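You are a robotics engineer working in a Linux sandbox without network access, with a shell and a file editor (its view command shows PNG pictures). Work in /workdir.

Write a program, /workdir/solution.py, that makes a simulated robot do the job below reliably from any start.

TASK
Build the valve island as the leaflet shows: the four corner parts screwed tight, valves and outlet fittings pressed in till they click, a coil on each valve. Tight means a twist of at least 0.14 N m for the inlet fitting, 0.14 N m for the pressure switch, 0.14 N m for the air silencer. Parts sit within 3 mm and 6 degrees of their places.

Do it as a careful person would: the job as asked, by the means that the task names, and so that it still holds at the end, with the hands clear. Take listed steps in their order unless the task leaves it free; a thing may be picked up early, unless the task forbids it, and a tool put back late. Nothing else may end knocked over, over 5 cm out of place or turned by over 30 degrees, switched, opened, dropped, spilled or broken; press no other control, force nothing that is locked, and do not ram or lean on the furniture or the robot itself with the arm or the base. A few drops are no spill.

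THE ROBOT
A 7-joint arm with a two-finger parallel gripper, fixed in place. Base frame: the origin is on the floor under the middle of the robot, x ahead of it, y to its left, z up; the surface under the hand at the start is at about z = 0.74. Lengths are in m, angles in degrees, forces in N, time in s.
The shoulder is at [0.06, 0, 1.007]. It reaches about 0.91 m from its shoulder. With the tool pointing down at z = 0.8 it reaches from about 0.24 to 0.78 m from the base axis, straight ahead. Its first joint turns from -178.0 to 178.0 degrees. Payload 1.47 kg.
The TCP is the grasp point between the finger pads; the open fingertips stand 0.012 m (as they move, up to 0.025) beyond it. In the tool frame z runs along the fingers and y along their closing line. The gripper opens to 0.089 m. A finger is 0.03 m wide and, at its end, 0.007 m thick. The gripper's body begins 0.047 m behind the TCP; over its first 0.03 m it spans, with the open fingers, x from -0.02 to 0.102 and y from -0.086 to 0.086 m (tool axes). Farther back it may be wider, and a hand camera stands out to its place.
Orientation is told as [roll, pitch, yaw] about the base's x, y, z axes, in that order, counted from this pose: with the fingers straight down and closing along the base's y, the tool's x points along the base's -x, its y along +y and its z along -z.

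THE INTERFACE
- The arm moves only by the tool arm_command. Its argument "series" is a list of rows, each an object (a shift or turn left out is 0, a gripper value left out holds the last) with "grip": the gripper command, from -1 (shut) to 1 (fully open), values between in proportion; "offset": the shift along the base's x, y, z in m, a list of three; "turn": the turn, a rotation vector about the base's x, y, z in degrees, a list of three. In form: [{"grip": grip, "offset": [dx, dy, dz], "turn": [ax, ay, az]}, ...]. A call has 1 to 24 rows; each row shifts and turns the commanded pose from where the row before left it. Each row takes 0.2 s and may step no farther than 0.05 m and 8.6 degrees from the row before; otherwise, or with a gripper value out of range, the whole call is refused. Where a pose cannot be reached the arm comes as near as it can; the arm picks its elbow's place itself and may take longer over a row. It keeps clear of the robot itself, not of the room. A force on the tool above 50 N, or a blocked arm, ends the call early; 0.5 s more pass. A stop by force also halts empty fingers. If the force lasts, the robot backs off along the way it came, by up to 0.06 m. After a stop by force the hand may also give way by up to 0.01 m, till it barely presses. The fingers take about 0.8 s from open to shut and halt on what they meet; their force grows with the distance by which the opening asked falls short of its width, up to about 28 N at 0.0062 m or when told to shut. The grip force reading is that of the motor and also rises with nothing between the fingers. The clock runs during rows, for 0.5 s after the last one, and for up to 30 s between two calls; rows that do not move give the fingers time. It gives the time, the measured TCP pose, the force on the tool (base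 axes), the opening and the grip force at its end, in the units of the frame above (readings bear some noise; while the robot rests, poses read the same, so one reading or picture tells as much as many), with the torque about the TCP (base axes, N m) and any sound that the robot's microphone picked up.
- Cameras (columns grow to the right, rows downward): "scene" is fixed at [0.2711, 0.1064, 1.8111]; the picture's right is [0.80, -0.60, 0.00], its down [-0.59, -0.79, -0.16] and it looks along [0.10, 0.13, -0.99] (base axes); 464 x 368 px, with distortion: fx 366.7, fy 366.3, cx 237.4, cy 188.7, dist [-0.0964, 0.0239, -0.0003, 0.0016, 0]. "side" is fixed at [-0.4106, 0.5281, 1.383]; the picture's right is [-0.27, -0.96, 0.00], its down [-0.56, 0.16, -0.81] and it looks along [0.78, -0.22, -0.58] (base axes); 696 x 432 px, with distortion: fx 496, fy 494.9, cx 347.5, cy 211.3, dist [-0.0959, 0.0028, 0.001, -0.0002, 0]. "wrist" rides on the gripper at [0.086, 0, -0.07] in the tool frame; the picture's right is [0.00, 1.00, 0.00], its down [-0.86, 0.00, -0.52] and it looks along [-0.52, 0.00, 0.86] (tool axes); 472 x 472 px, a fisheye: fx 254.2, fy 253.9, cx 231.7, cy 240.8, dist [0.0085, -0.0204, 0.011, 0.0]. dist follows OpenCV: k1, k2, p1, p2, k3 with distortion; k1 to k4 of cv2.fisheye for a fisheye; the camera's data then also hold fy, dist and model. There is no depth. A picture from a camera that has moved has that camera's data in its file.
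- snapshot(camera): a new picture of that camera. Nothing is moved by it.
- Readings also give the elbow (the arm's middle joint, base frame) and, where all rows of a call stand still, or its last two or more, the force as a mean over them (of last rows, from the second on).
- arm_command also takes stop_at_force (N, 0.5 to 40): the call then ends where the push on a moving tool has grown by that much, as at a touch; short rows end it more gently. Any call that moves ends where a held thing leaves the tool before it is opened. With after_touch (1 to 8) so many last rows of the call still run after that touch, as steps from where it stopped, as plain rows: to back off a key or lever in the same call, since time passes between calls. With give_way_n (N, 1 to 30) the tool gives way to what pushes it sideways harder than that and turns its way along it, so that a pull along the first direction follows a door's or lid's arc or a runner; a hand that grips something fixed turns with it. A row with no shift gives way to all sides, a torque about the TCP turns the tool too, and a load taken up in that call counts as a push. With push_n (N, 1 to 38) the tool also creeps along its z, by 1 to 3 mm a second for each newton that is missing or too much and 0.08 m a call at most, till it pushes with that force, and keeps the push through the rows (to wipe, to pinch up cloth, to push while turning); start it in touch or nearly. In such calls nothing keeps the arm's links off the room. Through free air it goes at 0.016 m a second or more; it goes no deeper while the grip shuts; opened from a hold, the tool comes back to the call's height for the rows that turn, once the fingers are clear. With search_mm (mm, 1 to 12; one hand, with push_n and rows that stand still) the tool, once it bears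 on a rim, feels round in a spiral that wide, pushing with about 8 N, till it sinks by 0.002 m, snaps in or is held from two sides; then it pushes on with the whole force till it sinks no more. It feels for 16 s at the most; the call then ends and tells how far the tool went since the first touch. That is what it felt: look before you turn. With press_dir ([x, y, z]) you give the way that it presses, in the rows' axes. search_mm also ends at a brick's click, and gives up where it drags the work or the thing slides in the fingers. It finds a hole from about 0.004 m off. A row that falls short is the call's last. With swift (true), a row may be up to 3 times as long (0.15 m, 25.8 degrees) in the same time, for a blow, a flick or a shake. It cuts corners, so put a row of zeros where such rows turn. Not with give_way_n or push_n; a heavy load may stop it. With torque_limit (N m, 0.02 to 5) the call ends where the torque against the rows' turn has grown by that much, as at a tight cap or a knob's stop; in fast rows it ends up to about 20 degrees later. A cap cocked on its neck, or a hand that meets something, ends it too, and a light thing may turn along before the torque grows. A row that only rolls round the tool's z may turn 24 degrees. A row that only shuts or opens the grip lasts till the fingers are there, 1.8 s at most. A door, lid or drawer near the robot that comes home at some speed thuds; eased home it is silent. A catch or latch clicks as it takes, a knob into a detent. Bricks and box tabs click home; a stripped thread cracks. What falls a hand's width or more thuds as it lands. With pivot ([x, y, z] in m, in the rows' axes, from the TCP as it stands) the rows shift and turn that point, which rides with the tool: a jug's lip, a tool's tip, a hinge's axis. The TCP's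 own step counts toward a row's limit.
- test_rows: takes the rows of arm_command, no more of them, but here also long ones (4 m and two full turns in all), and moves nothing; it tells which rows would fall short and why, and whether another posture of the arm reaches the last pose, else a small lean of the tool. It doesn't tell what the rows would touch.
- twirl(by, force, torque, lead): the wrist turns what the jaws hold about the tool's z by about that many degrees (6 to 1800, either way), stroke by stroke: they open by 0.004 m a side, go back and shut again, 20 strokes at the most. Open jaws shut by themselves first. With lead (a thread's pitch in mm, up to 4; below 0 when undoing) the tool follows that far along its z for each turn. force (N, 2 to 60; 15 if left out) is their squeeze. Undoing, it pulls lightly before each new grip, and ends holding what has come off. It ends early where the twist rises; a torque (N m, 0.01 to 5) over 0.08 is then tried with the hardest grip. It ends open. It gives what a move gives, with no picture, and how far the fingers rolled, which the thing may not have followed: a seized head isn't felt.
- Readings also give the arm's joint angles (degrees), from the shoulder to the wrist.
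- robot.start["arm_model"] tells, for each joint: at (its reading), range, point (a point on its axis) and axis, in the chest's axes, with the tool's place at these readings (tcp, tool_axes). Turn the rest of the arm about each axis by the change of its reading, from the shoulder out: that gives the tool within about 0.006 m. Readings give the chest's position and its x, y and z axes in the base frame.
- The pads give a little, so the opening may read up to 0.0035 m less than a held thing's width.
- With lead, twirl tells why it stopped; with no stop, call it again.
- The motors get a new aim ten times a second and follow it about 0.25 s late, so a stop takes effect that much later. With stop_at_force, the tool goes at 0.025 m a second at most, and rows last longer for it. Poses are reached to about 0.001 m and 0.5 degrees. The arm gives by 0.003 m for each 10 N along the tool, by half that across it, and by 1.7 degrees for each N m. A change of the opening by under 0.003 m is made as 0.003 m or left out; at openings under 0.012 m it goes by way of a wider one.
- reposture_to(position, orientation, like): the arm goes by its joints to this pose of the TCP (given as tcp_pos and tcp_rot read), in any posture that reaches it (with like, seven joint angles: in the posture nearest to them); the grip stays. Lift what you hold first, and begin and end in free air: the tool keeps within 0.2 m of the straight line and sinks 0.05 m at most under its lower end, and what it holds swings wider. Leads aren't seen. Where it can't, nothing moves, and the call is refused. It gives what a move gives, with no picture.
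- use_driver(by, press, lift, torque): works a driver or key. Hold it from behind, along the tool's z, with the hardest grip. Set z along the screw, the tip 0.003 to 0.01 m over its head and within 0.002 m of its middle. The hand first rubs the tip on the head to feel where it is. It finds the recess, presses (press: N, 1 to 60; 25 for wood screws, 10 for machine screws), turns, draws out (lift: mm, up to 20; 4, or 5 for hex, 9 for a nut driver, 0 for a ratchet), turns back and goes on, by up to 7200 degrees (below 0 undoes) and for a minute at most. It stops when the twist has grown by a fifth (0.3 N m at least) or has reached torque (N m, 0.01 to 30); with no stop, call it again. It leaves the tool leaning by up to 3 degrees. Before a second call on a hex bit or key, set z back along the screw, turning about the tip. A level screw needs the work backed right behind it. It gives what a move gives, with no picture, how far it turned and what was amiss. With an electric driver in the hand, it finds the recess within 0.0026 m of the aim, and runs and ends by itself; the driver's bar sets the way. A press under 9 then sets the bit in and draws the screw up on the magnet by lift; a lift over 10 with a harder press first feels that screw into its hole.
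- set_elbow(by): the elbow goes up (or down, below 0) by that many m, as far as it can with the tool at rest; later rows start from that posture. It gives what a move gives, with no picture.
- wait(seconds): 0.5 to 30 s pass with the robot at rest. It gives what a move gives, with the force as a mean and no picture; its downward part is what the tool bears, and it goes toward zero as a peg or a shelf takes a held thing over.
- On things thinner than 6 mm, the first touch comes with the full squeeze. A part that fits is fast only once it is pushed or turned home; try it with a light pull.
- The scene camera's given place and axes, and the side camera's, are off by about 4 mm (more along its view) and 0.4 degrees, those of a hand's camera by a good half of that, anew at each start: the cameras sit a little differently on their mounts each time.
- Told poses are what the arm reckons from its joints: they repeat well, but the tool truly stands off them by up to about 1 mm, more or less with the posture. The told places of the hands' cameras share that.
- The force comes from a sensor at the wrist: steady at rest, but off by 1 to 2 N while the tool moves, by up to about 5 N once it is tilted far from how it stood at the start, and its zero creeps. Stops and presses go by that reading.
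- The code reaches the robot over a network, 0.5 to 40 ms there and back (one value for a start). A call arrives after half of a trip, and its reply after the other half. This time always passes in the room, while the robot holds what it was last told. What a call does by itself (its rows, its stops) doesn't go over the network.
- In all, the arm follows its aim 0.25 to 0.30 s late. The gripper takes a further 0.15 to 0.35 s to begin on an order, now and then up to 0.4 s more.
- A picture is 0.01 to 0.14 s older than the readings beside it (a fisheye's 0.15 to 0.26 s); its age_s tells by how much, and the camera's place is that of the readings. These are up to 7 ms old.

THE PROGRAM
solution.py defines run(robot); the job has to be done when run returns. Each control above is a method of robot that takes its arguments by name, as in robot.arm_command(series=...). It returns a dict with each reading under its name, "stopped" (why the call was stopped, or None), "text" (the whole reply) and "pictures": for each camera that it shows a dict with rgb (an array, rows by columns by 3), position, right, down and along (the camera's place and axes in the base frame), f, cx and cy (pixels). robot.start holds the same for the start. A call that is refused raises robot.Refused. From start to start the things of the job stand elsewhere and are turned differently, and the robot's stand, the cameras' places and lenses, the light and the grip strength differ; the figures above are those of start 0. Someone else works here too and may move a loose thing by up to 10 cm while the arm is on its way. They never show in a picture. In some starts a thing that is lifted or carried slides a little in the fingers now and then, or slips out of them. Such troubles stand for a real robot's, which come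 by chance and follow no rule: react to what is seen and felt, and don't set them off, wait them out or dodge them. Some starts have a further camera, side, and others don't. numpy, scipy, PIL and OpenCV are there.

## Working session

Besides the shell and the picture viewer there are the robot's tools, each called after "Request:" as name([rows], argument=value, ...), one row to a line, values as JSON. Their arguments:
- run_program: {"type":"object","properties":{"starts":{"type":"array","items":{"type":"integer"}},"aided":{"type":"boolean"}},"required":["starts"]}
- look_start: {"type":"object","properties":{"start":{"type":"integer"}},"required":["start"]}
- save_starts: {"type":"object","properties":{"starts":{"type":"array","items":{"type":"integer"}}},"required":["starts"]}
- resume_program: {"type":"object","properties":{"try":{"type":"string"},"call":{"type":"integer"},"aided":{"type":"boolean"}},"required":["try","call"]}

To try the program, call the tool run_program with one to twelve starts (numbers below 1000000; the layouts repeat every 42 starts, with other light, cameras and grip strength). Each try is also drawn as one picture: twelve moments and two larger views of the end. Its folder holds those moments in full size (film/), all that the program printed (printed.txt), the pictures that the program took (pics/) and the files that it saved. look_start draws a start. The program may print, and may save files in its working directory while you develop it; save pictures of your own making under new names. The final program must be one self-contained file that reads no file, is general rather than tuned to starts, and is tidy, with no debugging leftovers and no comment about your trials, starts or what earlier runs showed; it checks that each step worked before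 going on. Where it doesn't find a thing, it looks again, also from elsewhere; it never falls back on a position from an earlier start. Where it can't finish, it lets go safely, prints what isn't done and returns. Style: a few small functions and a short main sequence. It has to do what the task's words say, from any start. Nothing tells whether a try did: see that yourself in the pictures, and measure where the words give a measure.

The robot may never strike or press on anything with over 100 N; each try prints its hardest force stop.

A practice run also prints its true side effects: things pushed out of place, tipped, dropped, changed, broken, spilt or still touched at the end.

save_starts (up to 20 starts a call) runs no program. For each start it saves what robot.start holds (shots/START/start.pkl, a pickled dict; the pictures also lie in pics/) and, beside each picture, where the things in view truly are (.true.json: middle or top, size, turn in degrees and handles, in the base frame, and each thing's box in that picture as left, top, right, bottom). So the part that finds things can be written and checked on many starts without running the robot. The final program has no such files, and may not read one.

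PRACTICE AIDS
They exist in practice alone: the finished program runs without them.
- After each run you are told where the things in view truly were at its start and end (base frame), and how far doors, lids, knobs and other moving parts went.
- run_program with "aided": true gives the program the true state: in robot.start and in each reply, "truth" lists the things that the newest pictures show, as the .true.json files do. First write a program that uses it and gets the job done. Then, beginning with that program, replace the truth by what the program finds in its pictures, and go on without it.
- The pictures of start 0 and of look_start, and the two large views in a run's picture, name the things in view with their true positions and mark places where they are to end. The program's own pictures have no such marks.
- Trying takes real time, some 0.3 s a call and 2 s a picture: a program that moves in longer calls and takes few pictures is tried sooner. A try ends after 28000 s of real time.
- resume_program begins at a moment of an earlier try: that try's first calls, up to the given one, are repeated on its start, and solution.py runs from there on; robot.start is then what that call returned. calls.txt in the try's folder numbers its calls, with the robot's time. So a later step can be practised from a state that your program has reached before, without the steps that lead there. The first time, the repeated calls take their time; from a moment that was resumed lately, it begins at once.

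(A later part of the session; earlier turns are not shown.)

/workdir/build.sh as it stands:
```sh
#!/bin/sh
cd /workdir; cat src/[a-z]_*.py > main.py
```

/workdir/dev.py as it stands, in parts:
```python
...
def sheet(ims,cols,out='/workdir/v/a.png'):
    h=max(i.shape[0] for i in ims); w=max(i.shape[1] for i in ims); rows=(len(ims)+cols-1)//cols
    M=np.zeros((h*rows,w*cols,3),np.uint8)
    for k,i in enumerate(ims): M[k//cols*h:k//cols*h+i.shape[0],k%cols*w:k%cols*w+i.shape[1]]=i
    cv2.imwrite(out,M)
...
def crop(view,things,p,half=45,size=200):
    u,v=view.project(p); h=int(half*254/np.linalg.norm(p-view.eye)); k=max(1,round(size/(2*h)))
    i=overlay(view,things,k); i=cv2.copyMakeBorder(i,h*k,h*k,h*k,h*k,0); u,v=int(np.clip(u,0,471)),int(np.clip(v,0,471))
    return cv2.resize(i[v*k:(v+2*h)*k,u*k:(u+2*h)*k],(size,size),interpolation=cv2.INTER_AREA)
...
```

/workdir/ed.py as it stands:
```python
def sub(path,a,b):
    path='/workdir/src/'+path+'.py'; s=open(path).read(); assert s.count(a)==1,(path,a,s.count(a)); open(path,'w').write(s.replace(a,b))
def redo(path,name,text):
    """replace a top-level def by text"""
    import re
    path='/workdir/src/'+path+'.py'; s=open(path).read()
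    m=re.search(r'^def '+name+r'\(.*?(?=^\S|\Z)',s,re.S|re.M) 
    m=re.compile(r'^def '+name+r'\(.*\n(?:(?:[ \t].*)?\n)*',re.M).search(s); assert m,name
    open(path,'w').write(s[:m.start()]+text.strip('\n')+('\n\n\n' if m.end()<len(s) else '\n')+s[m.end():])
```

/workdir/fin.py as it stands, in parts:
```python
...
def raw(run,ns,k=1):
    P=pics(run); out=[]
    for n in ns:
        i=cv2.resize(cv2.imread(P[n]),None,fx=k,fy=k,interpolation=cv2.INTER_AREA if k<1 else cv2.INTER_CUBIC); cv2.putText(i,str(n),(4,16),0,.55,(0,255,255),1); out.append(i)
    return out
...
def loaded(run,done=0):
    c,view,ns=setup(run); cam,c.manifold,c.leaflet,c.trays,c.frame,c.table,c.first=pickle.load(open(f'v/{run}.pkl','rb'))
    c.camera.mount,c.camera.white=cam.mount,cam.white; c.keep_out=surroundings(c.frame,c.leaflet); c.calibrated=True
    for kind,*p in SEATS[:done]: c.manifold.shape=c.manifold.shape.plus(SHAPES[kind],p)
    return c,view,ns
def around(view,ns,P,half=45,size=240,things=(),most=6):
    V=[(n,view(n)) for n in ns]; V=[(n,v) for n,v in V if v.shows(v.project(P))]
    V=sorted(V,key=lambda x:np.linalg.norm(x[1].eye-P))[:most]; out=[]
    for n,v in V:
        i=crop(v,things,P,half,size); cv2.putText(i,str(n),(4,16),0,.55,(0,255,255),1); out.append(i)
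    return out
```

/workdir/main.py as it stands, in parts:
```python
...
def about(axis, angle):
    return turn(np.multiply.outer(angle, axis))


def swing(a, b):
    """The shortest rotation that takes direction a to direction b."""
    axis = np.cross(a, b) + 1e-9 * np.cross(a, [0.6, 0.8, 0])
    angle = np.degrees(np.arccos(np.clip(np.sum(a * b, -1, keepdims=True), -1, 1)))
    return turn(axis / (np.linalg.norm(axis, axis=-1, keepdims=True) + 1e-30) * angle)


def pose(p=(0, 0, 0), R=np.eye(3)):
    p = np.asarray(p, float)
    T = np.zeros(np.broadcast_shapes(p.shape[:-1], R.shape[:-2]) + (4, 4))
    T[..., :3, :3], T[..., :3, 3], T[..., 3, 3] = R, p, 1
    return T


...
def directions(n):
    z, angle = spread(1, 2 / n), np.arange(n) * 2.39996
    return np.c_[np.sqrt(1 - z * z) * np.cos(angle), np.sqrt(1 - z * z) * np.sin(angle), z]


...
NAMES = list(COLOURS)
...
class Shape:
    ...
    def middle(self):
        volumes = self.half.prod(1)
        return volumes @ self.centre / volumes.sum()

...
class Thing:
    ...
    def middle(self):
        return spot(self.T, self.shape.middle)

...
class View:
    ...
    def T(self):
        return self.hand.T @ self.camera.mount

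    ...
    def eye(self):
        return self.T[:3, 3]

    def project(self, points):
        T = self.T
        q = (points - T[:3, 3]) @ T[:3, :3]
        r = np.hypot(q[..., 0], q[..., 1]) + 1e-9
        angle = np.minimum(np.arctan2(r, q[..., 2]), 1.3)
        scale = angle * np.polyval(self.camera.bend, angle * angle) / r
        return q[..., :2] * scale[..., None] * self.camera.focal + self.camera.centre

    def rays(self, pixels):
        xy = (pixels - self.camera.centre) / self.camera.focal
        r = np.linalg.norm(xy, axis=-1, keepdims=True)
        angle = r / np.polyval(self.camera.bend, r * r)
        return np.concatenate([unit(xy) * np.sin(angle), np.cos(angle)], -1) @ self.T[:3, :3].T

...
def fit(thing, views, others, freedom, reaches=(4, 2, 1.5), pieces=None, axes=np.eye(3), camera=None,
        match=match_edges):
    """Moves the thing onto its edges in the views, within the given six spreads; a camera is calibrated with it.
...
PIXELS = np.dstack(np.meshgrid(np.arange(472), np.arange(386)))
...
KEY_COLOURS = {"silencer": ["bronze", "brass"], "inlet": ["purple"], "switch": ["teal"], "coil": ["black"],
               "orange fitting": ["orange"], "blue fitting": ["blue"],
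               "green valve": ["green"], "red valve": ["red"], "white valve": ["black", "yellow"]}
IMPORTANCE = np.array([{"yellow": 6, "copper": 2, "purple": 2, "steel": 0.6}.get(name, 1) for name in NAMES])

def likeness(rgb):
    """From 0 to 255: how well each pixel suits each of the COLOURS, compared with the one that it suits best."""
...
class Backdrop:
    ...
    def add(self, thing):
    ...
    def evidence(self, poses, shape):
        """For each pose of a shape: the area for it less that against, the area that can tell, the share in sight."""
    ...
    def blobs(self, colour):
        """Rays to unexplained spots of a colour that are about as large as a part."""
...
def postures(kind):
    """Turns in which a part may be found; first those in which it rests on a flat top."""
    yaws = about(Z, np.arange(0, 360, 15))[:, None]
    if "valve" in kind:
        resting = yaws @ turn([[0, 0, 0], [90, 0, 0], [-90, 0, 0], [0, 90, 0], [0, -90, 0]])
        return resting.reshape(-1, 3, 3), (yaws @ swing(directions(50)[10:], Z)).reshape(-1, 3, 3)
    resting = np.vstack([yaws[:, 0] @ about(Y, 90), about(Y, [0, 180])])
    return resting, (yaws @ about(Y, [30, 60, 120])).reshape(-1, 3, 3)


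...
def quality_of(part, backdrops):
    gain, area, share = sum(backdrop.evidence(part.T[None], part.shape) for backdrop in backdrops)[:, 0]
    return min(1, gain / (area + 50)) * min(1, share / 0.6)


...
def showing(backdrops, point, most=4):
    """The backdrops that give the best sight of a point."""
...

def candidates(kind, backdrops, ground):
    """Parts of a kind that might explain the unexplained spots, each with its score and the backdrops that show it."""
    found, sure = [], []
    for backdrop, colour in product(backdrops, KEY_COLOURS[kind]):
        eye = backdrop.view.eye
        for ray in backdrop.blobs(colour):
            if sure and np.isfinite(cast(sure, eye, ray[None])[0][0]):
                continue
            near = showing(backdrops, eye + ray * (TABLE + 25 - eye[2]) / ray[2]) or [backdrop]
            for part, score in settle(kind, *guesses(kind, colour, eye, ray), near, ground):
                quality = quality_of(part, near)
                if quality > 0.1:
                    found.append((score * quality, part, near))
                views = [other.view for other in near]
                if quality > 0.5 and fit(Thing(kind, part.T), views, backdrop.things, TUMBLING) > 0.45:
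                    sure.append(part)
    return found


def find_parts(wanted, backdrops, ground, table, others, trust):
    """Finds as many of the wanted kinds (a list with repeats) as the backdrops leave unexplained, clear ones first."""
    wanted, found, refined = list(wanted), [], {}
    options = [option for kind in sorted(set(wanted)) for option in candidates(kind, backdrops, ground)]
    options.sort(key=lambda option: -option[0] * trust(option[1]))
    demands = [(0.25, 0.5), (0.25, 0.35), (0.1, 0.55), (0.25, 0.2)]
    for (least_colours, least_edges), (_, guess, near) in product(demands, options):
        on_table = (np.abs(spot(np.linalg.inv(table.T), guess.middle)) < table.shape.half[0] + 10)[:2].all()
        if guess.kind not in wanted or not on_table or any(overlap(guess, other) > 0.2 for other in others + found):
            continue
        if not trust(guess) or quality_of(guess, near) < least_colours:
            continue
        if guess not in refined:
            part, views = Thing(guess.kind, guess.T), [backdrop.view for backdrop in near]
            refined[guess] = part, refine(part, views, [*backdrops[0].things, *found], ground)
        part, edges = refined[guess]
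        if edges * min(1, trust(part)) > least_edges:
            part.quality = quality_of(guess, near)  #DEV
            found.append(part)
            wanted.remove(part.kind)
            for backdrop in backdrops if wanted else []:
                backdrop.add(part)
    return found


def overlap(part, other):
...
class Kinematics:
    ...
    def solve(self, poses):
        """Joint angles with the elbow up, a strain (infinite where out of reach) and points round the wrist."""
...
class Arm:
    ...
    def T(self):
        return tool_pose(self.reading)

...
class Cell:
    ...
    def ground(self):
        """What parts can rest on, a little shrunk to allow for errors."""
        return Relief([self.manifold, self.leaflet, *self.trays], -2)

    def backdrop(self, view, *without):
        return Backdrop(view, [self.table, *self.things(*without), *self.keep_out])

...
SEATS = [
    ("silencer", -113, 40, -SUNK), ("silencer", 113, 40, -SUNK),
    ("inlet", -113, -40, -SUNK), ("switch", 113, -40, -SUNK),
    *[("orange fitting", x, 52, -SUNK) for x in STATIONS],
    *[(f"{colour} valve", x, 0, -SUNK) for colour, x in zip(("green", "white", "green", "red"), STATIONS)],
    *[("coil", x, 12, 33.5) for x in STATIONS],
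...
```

View /workdir/v/a.png

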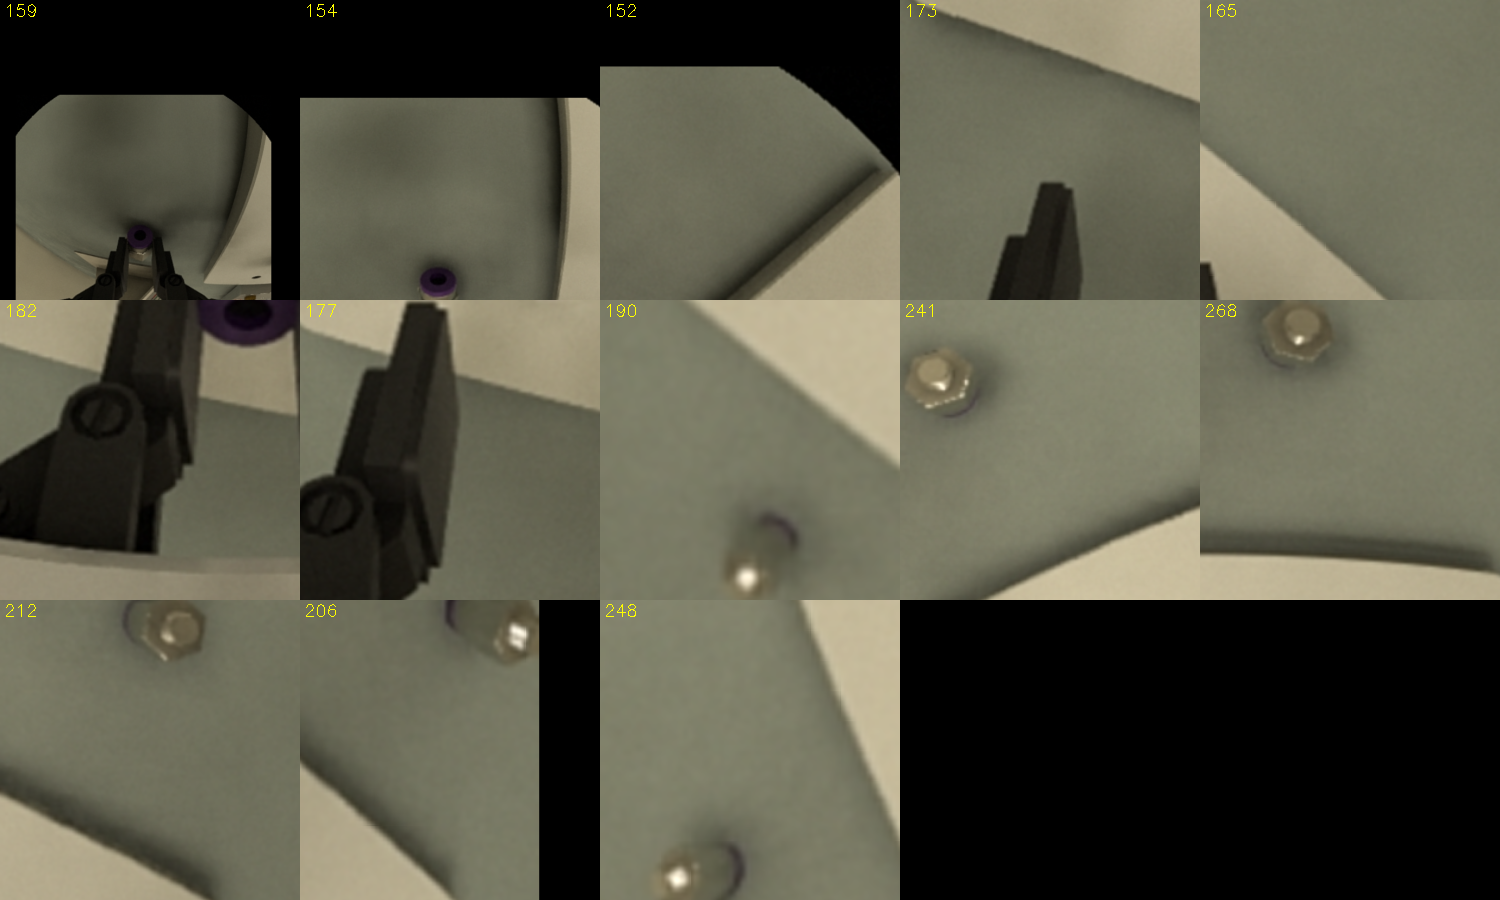

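```bash
cd /workdir && cat > t41.py <<'E'
from fin import *
c,view,ns=loaded('035_start8406',2); g=c.ground()
# triangulate the top of the stud
def ray_at(n,P,uv,half=60,size=300):
    v=view(n); u0=v.project(P); h=half*254/np.linalg.norm(P-v.eye); px=u0+(np.array(uv)-150)/150*h; return v.eye,v.rays(px)
P=np.array([790,170,755.]); A=np.zeros((3,3)); b=np.zeros(3)
for n,uv in ((241,(35,73)),(268,(100,27)),(212,(180,30))):
    e,r=ray_at(n,P,uv); M=np.eye(3)-np.outer(r,r); A+=M; b+=M@e
top=np.linalg.solve(A,b); print(top)
t=Thing('inlet',pose([*top[:2],778.5],about(X,180)))
ims=[]
for sel in ([198,200,202,204,206,208,210,212],[225,227,229,231,233,235,237,241],[254,256,258,260,262,264,266,268]):
    bd=[c.backdrop(view(n)) for n in sel]; near=showing(bd,t.middle)
    e=fit(t,[b.view for b in near],bd[0].things,(4,4,0.3,0.3,0.3,10)); print('edges',round(e,2),t.middle.round(1),'q',round(quality_of(t,near),2),[b.evidence(t.T[None],t.shape)[:,0].round() for b in near])
    for b in near[:2]:
        ims.append(crop(b.view,[t],t.middle,30,240)); u,v=b.view.project(t.middle).astype(int); h=int(30*254/np.linalg.norm(t.middle-b.view.eye))
        for col in ('purple','steel','bronze','table'):
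            gain=b.gain(NAMES.index(col),PIXELS[...,1],PIXELS[...,0]) if col!='table' else b.likeness[0]/127.5-1
            gain=np.pad(gain,h)[v:v+2*h,u:u+2*h]
            ims.append(cv2.resize(((gain+1)*127).astype(np.uint8),(240,240),interpolation=0)[...,None].repeat(3,2))
        print('   blobs',{col:[round(np.linalg.norm(np.cross(r,t.middle-b.view.eye))) for r in b.blobs(col)] for col in ('purple','steel')})
pickle.dump(t.T,open('v/inlet.pkl','wb'))
sheet(ims,5)
E
python3 t41.py
```

```text
[804.4515415  216.45605236 776.11952311]
edges 0.75 [806.6 216.7 756.6] q 0.18 [array([132., 400.,   1.]), array([ 25., 439.,   1.])]
   blobs {'purple': [], 'steel': [148, 4, 98, 182, 152, 141, 140]}
   blobs {'purple': [], 'steel': [397, 399, 398, 248, 6, 198, 163, 154, 150, 339]}
edges 0.62 [805.5 218.1 756.6] q 0.48 [array([198., 362.,   1.])]
   blobs {'purple': [], 'steel': [2, 189, 127, 158, 151, 176]}
edges 0.0 [805.5 218.1 756.6] q 0.53 [array([207., 342.,   1.])]
   blobs {'purple': [], 'steel': [137, 3, 116, 92, 91, 151, 147, 176, 150]}
```

View /workdir/v/a.png

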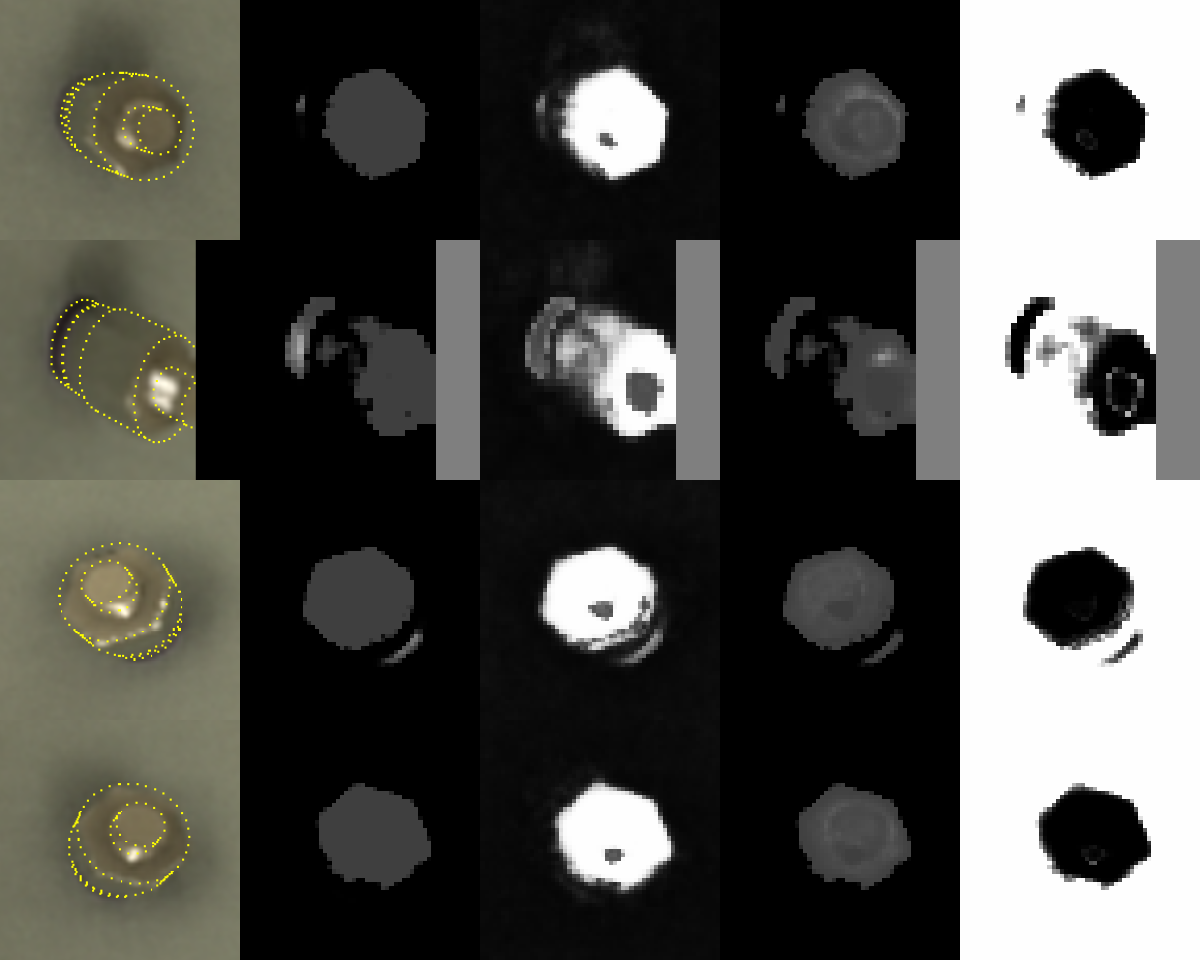

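```bash
cd /workdir && python3 - <<'E'
from fin import *
c,view,ns=loaded('035_start8411',1)
P=np.array([315,590,765.])
a=around(view,[n for n in ns if 82<n<=113],P,60,300,most=5)+around(view,[n for n in ns if 176<n<=390],P,60,300,most=5)
sheet(a,5)
sheet(raw('035_start8409',[528,530,535,551,553,555,557,559,561,563,565,702],0.8),4,'/workdir/v/b.png')
E
```

```text
(no output)
```

View /workdir/v/a.png

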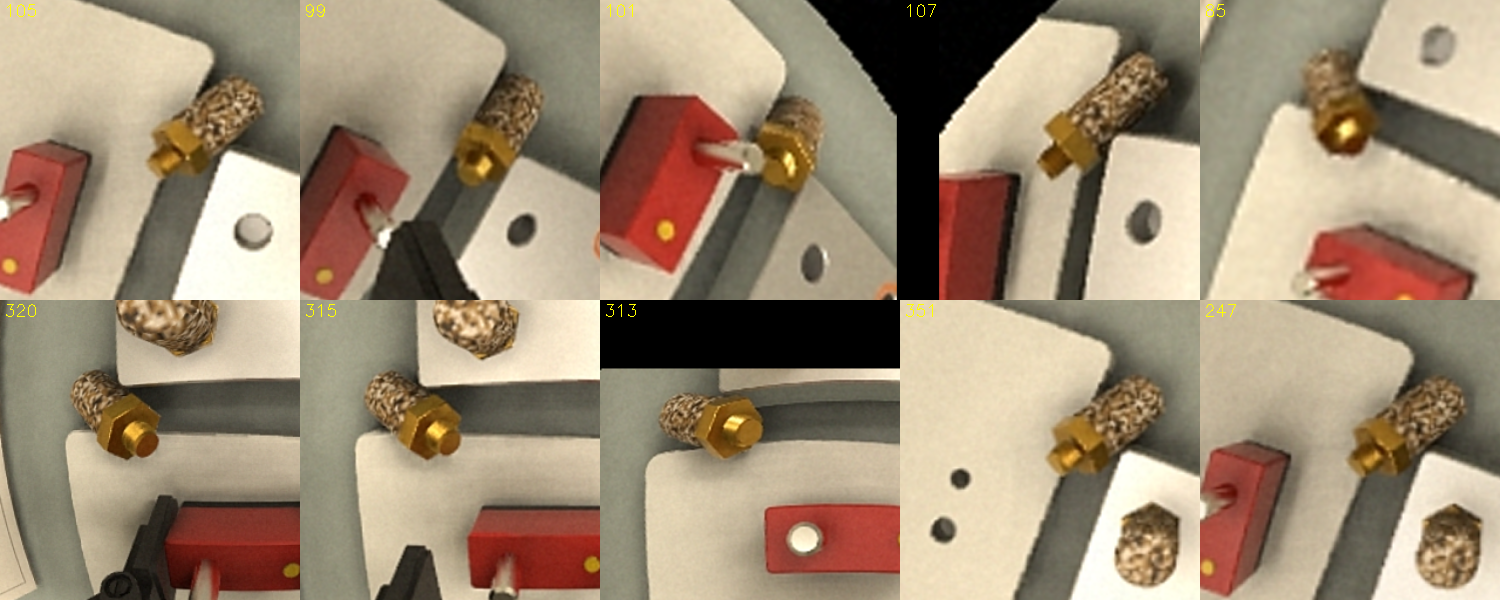

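View /workdir/v/b.png

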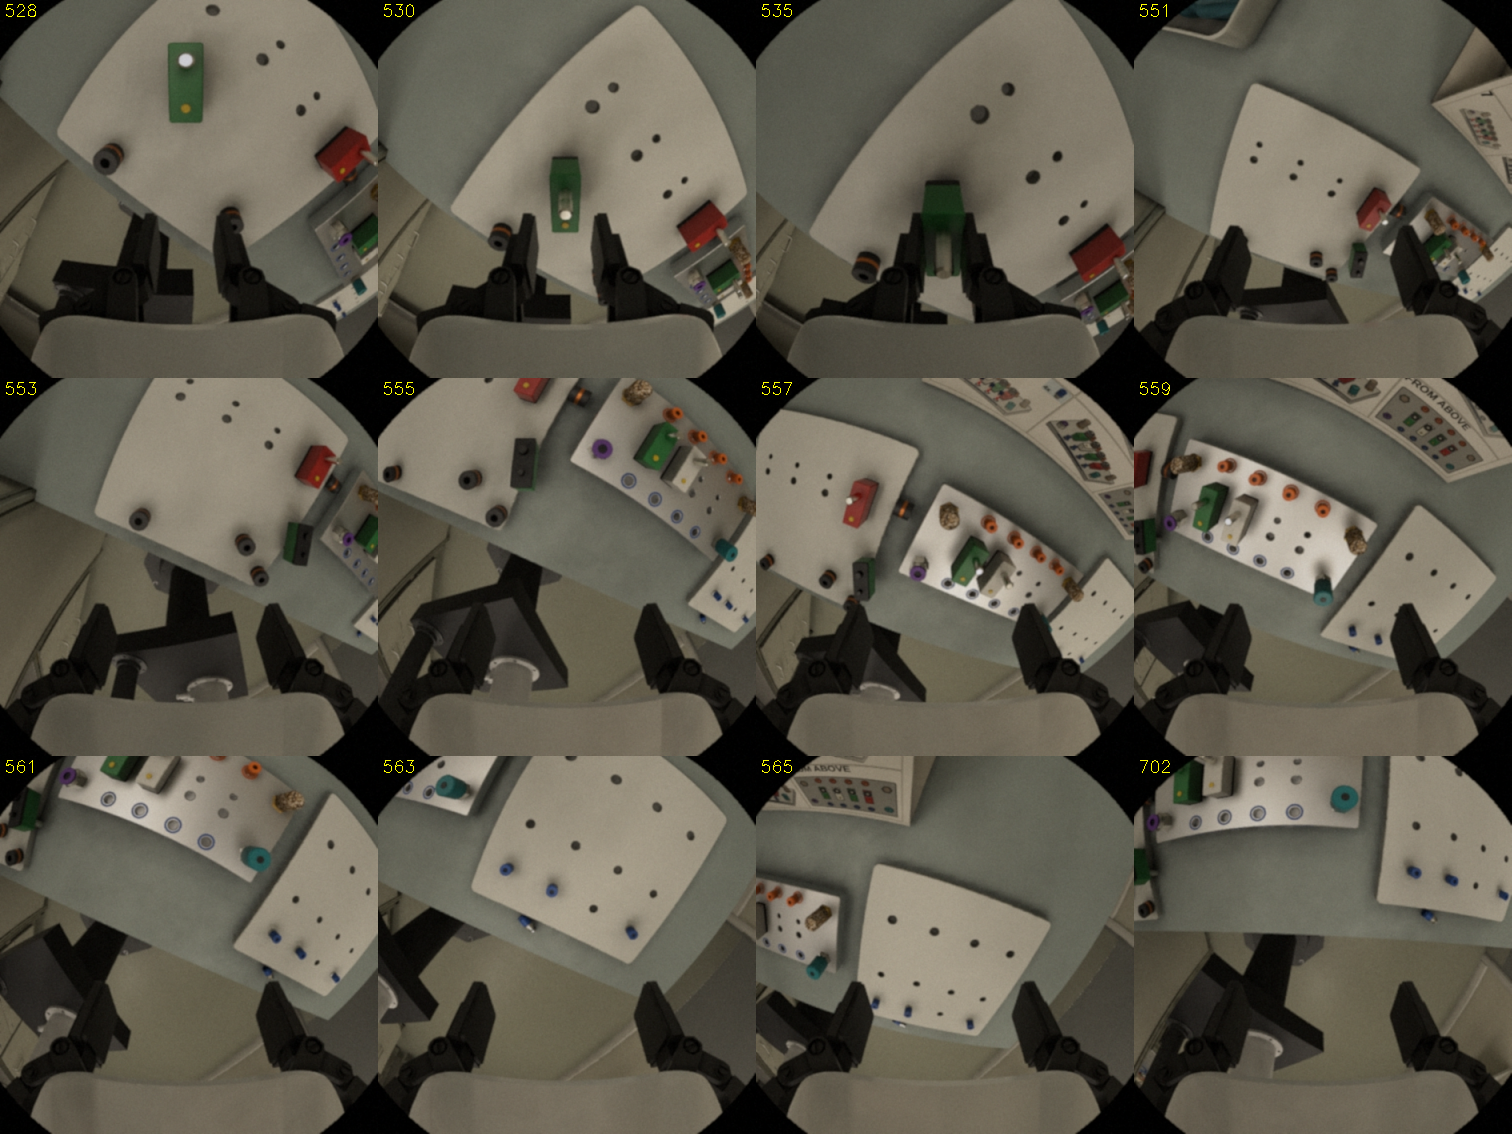

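```bash
cd /workdir && python3 - <<'E'
from ed import *
sub('c_find','swing(directions(50)[10:], Z)','swing(directions(50), Z)')
sub('c_find','def candidates(kind, backdrops, ground):','def candidates(kind, colours, backdrops, ground):')
sub('c_find','''    """Parts of a kind that might explain the unexplained spots, each with its score and the backdrops that show it."""''','''    """Parts of a kind that might explain spots of the colours, each with its score and the backdrops that show it."""''')
sub('c_find','product(backdrops, KEY_COLOURS[kind])','product(backdrops, colours)')
sub('c_find','''def find_parts(wanted, backdrops, ground, table, others, trust):''','''def find_parts(wanted, backdrops, ground, table, others, trust, keys=KEY_COLOURS):''')
sub('c_find','''    options = [option for kind in sorted(set(wanted)) for option in candidates(kind, backdrops, ground)]
''','''    options = [option for kind in sorted(set(wanted)) for option in candidates(kind, keys[kind], backdrops, ground)]
''')
sub('c_find','''                backdrop.add(part)
    return found
''','''                backdrop.add(part)
    hidden = [kind for kind in wanted if kind in SPARE_COLOURS and keys is KEY_COLOURS]
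    return found + (hidden and find_parts(hidden, backdrops, ground, table, others + found, trust, SPARE_COLOURS))
''')
sub('c_find','''IMPORTANCE =''','''SPARE_COLOURS = {"inlet": ["steel"]}  # for a part that can stand with its key colour underneath
IMPORTANCE =''')
E
./build.sh; cat > t42.py <<'E'
from fin import *
import re
run,done,first,kind=sys.argv[1],int(sys.argv[2]),eval(sys.argv[3]),sys.argv[4]
c,view,ns=loaded(run,done); ims=[]
for f in first:
    sel=[n for n in ns if n>=f][:8]; V=[view(n) for n in sel]; t=time.process_time(); c.parts=[]
    c.parts=find_parts([k for k,*_ in SEATS[done:]],[c.backdrop(v) for v in V],c.ground(),c.table,[],lambda p:1)
    mine=[p for p in c.parts if p.kind==kind]
    print(run,sel[0],len(c.parts),'of',20-done,round(time.process_time()-t),'s',[(p.middle.round().tolist(),p.T[2,:3].round(2).tolist(),round(p.quality,2),round(max(p.info),2)) for p in mine],flush=True)
    if mine: ims+=around(view,sel,mine[0].middle,50,260,mine,2)
    pickle.dump(c.parts,open(f'v/{run}_{f}.pkl','wb'))
sheet(ims,6,f'/workdir/v/{run}.png')
E
export OMP_NUM_THREADS=1 OPENBLAS_NUM_THREADS=1 MALLOC_MMAP_THRESHOLD_=1000000000 MALLOC_TRIM_THRESHOLD_=2000000000
(python3 t42.py 035_start8406 2 "[198,225,254]" inlet > v/o1.txt 2>&1 & (python3 t42.py 035_start8409 10 "[551,578,607]" "green valve"; python3 t42.py 035_start8411 1 "[187,214,241]" silencer) > v/o2.txt 2>&1; wait); cat v/o1.txt v/o2.txt
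python3 -c "
from fin import *
sheet([cv2.imread(f'v/035_start{s}.png') for s in (8406,8409,8411)],1)"
```

```text
035_start8406 198 18 of 18 53 s [([806.0, 217.0, 757.0], [0.0, -0.0, -1.0], np.float64(0.46), 0.75)]
035_start8406 225 18 of 18 35 s [([806.0, 218.0, 757.0], [-0.0, 0.0, -1.0], np.float64(0.48), 0.61)]
035_start8406 254 17 of 18 33 s []
035_start8409 551 9 of 10 28 s []
035_start8409 578 9 of 10 22 s []
035_start8409 607 9 of 10 18 s []
Traceback (most recent call last):
  File "/workdir/t42.py", line 12, in <module>
    sheet(ims,6,f'/workdir/v/{run}.png')
    ~~~~~^^^^^^^^^^^^^^^^^^^^^^^^^^^^^^^
  File "/workdir/dev.py", line 20, in sheet
    h=max(i.shape[0] for i in ims); w=max(i.shape[1] for i in ims); rows=(len(ims)+cols-1)//cols
ValueError: max() iterable argument is empty
035_start8411 187 19 of 19 45 s [([338.0, 592.0, 760.0], [-0.78, 0.38, -0.5], np.float64(0.82), 0.5)]
035_start8411 214 19 of 19 34 s [([338.0, 592.0, 761.0], [-0.86, 0.11, -0.5], np.float64(0.84), 0.48)]
035_start8411 241 19 of 19 42 s [([338.0, 592.0, 761.0], [-0.85, -0.16, -0.49], np.float64(0.81), 0.45)][ WARN:0@0.794] global loadsave.cpp:275 findDecoder imread_('v/035_start8409.png'): can't open/read file: check file path/integrity
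Traceback (most recent call last):
  File "<string>", line 3, in <module>
    sheet([cv2.imread(f'v/035_start{s}.png') for s in (8406,8409,8411)],1)
    ~~~~~^^^^^^^^^^^^^^^^^^^^^^^^^^^^^^^^^^^^^^^^^^^^^^^^^^^^^^^^^^^^^^^^^
  File "/workdir/dev.py", line 20, in sheet
    h=max(i.shape[0] for i in ims); w=max(i.shape[1] for i in ims); rows=(len(ims)+cols-1)//cols
  File "/workdir/dev.py", line 20, in <genexpr>
    h=max(i.shape[0] for i in ims); w=max(i.shape[1] for i in ims); rows=(len(ims)+cols-1)//cols
          ^^^^^^^
AttributeError: 'NoneType' object has no attribute 'shape'
```

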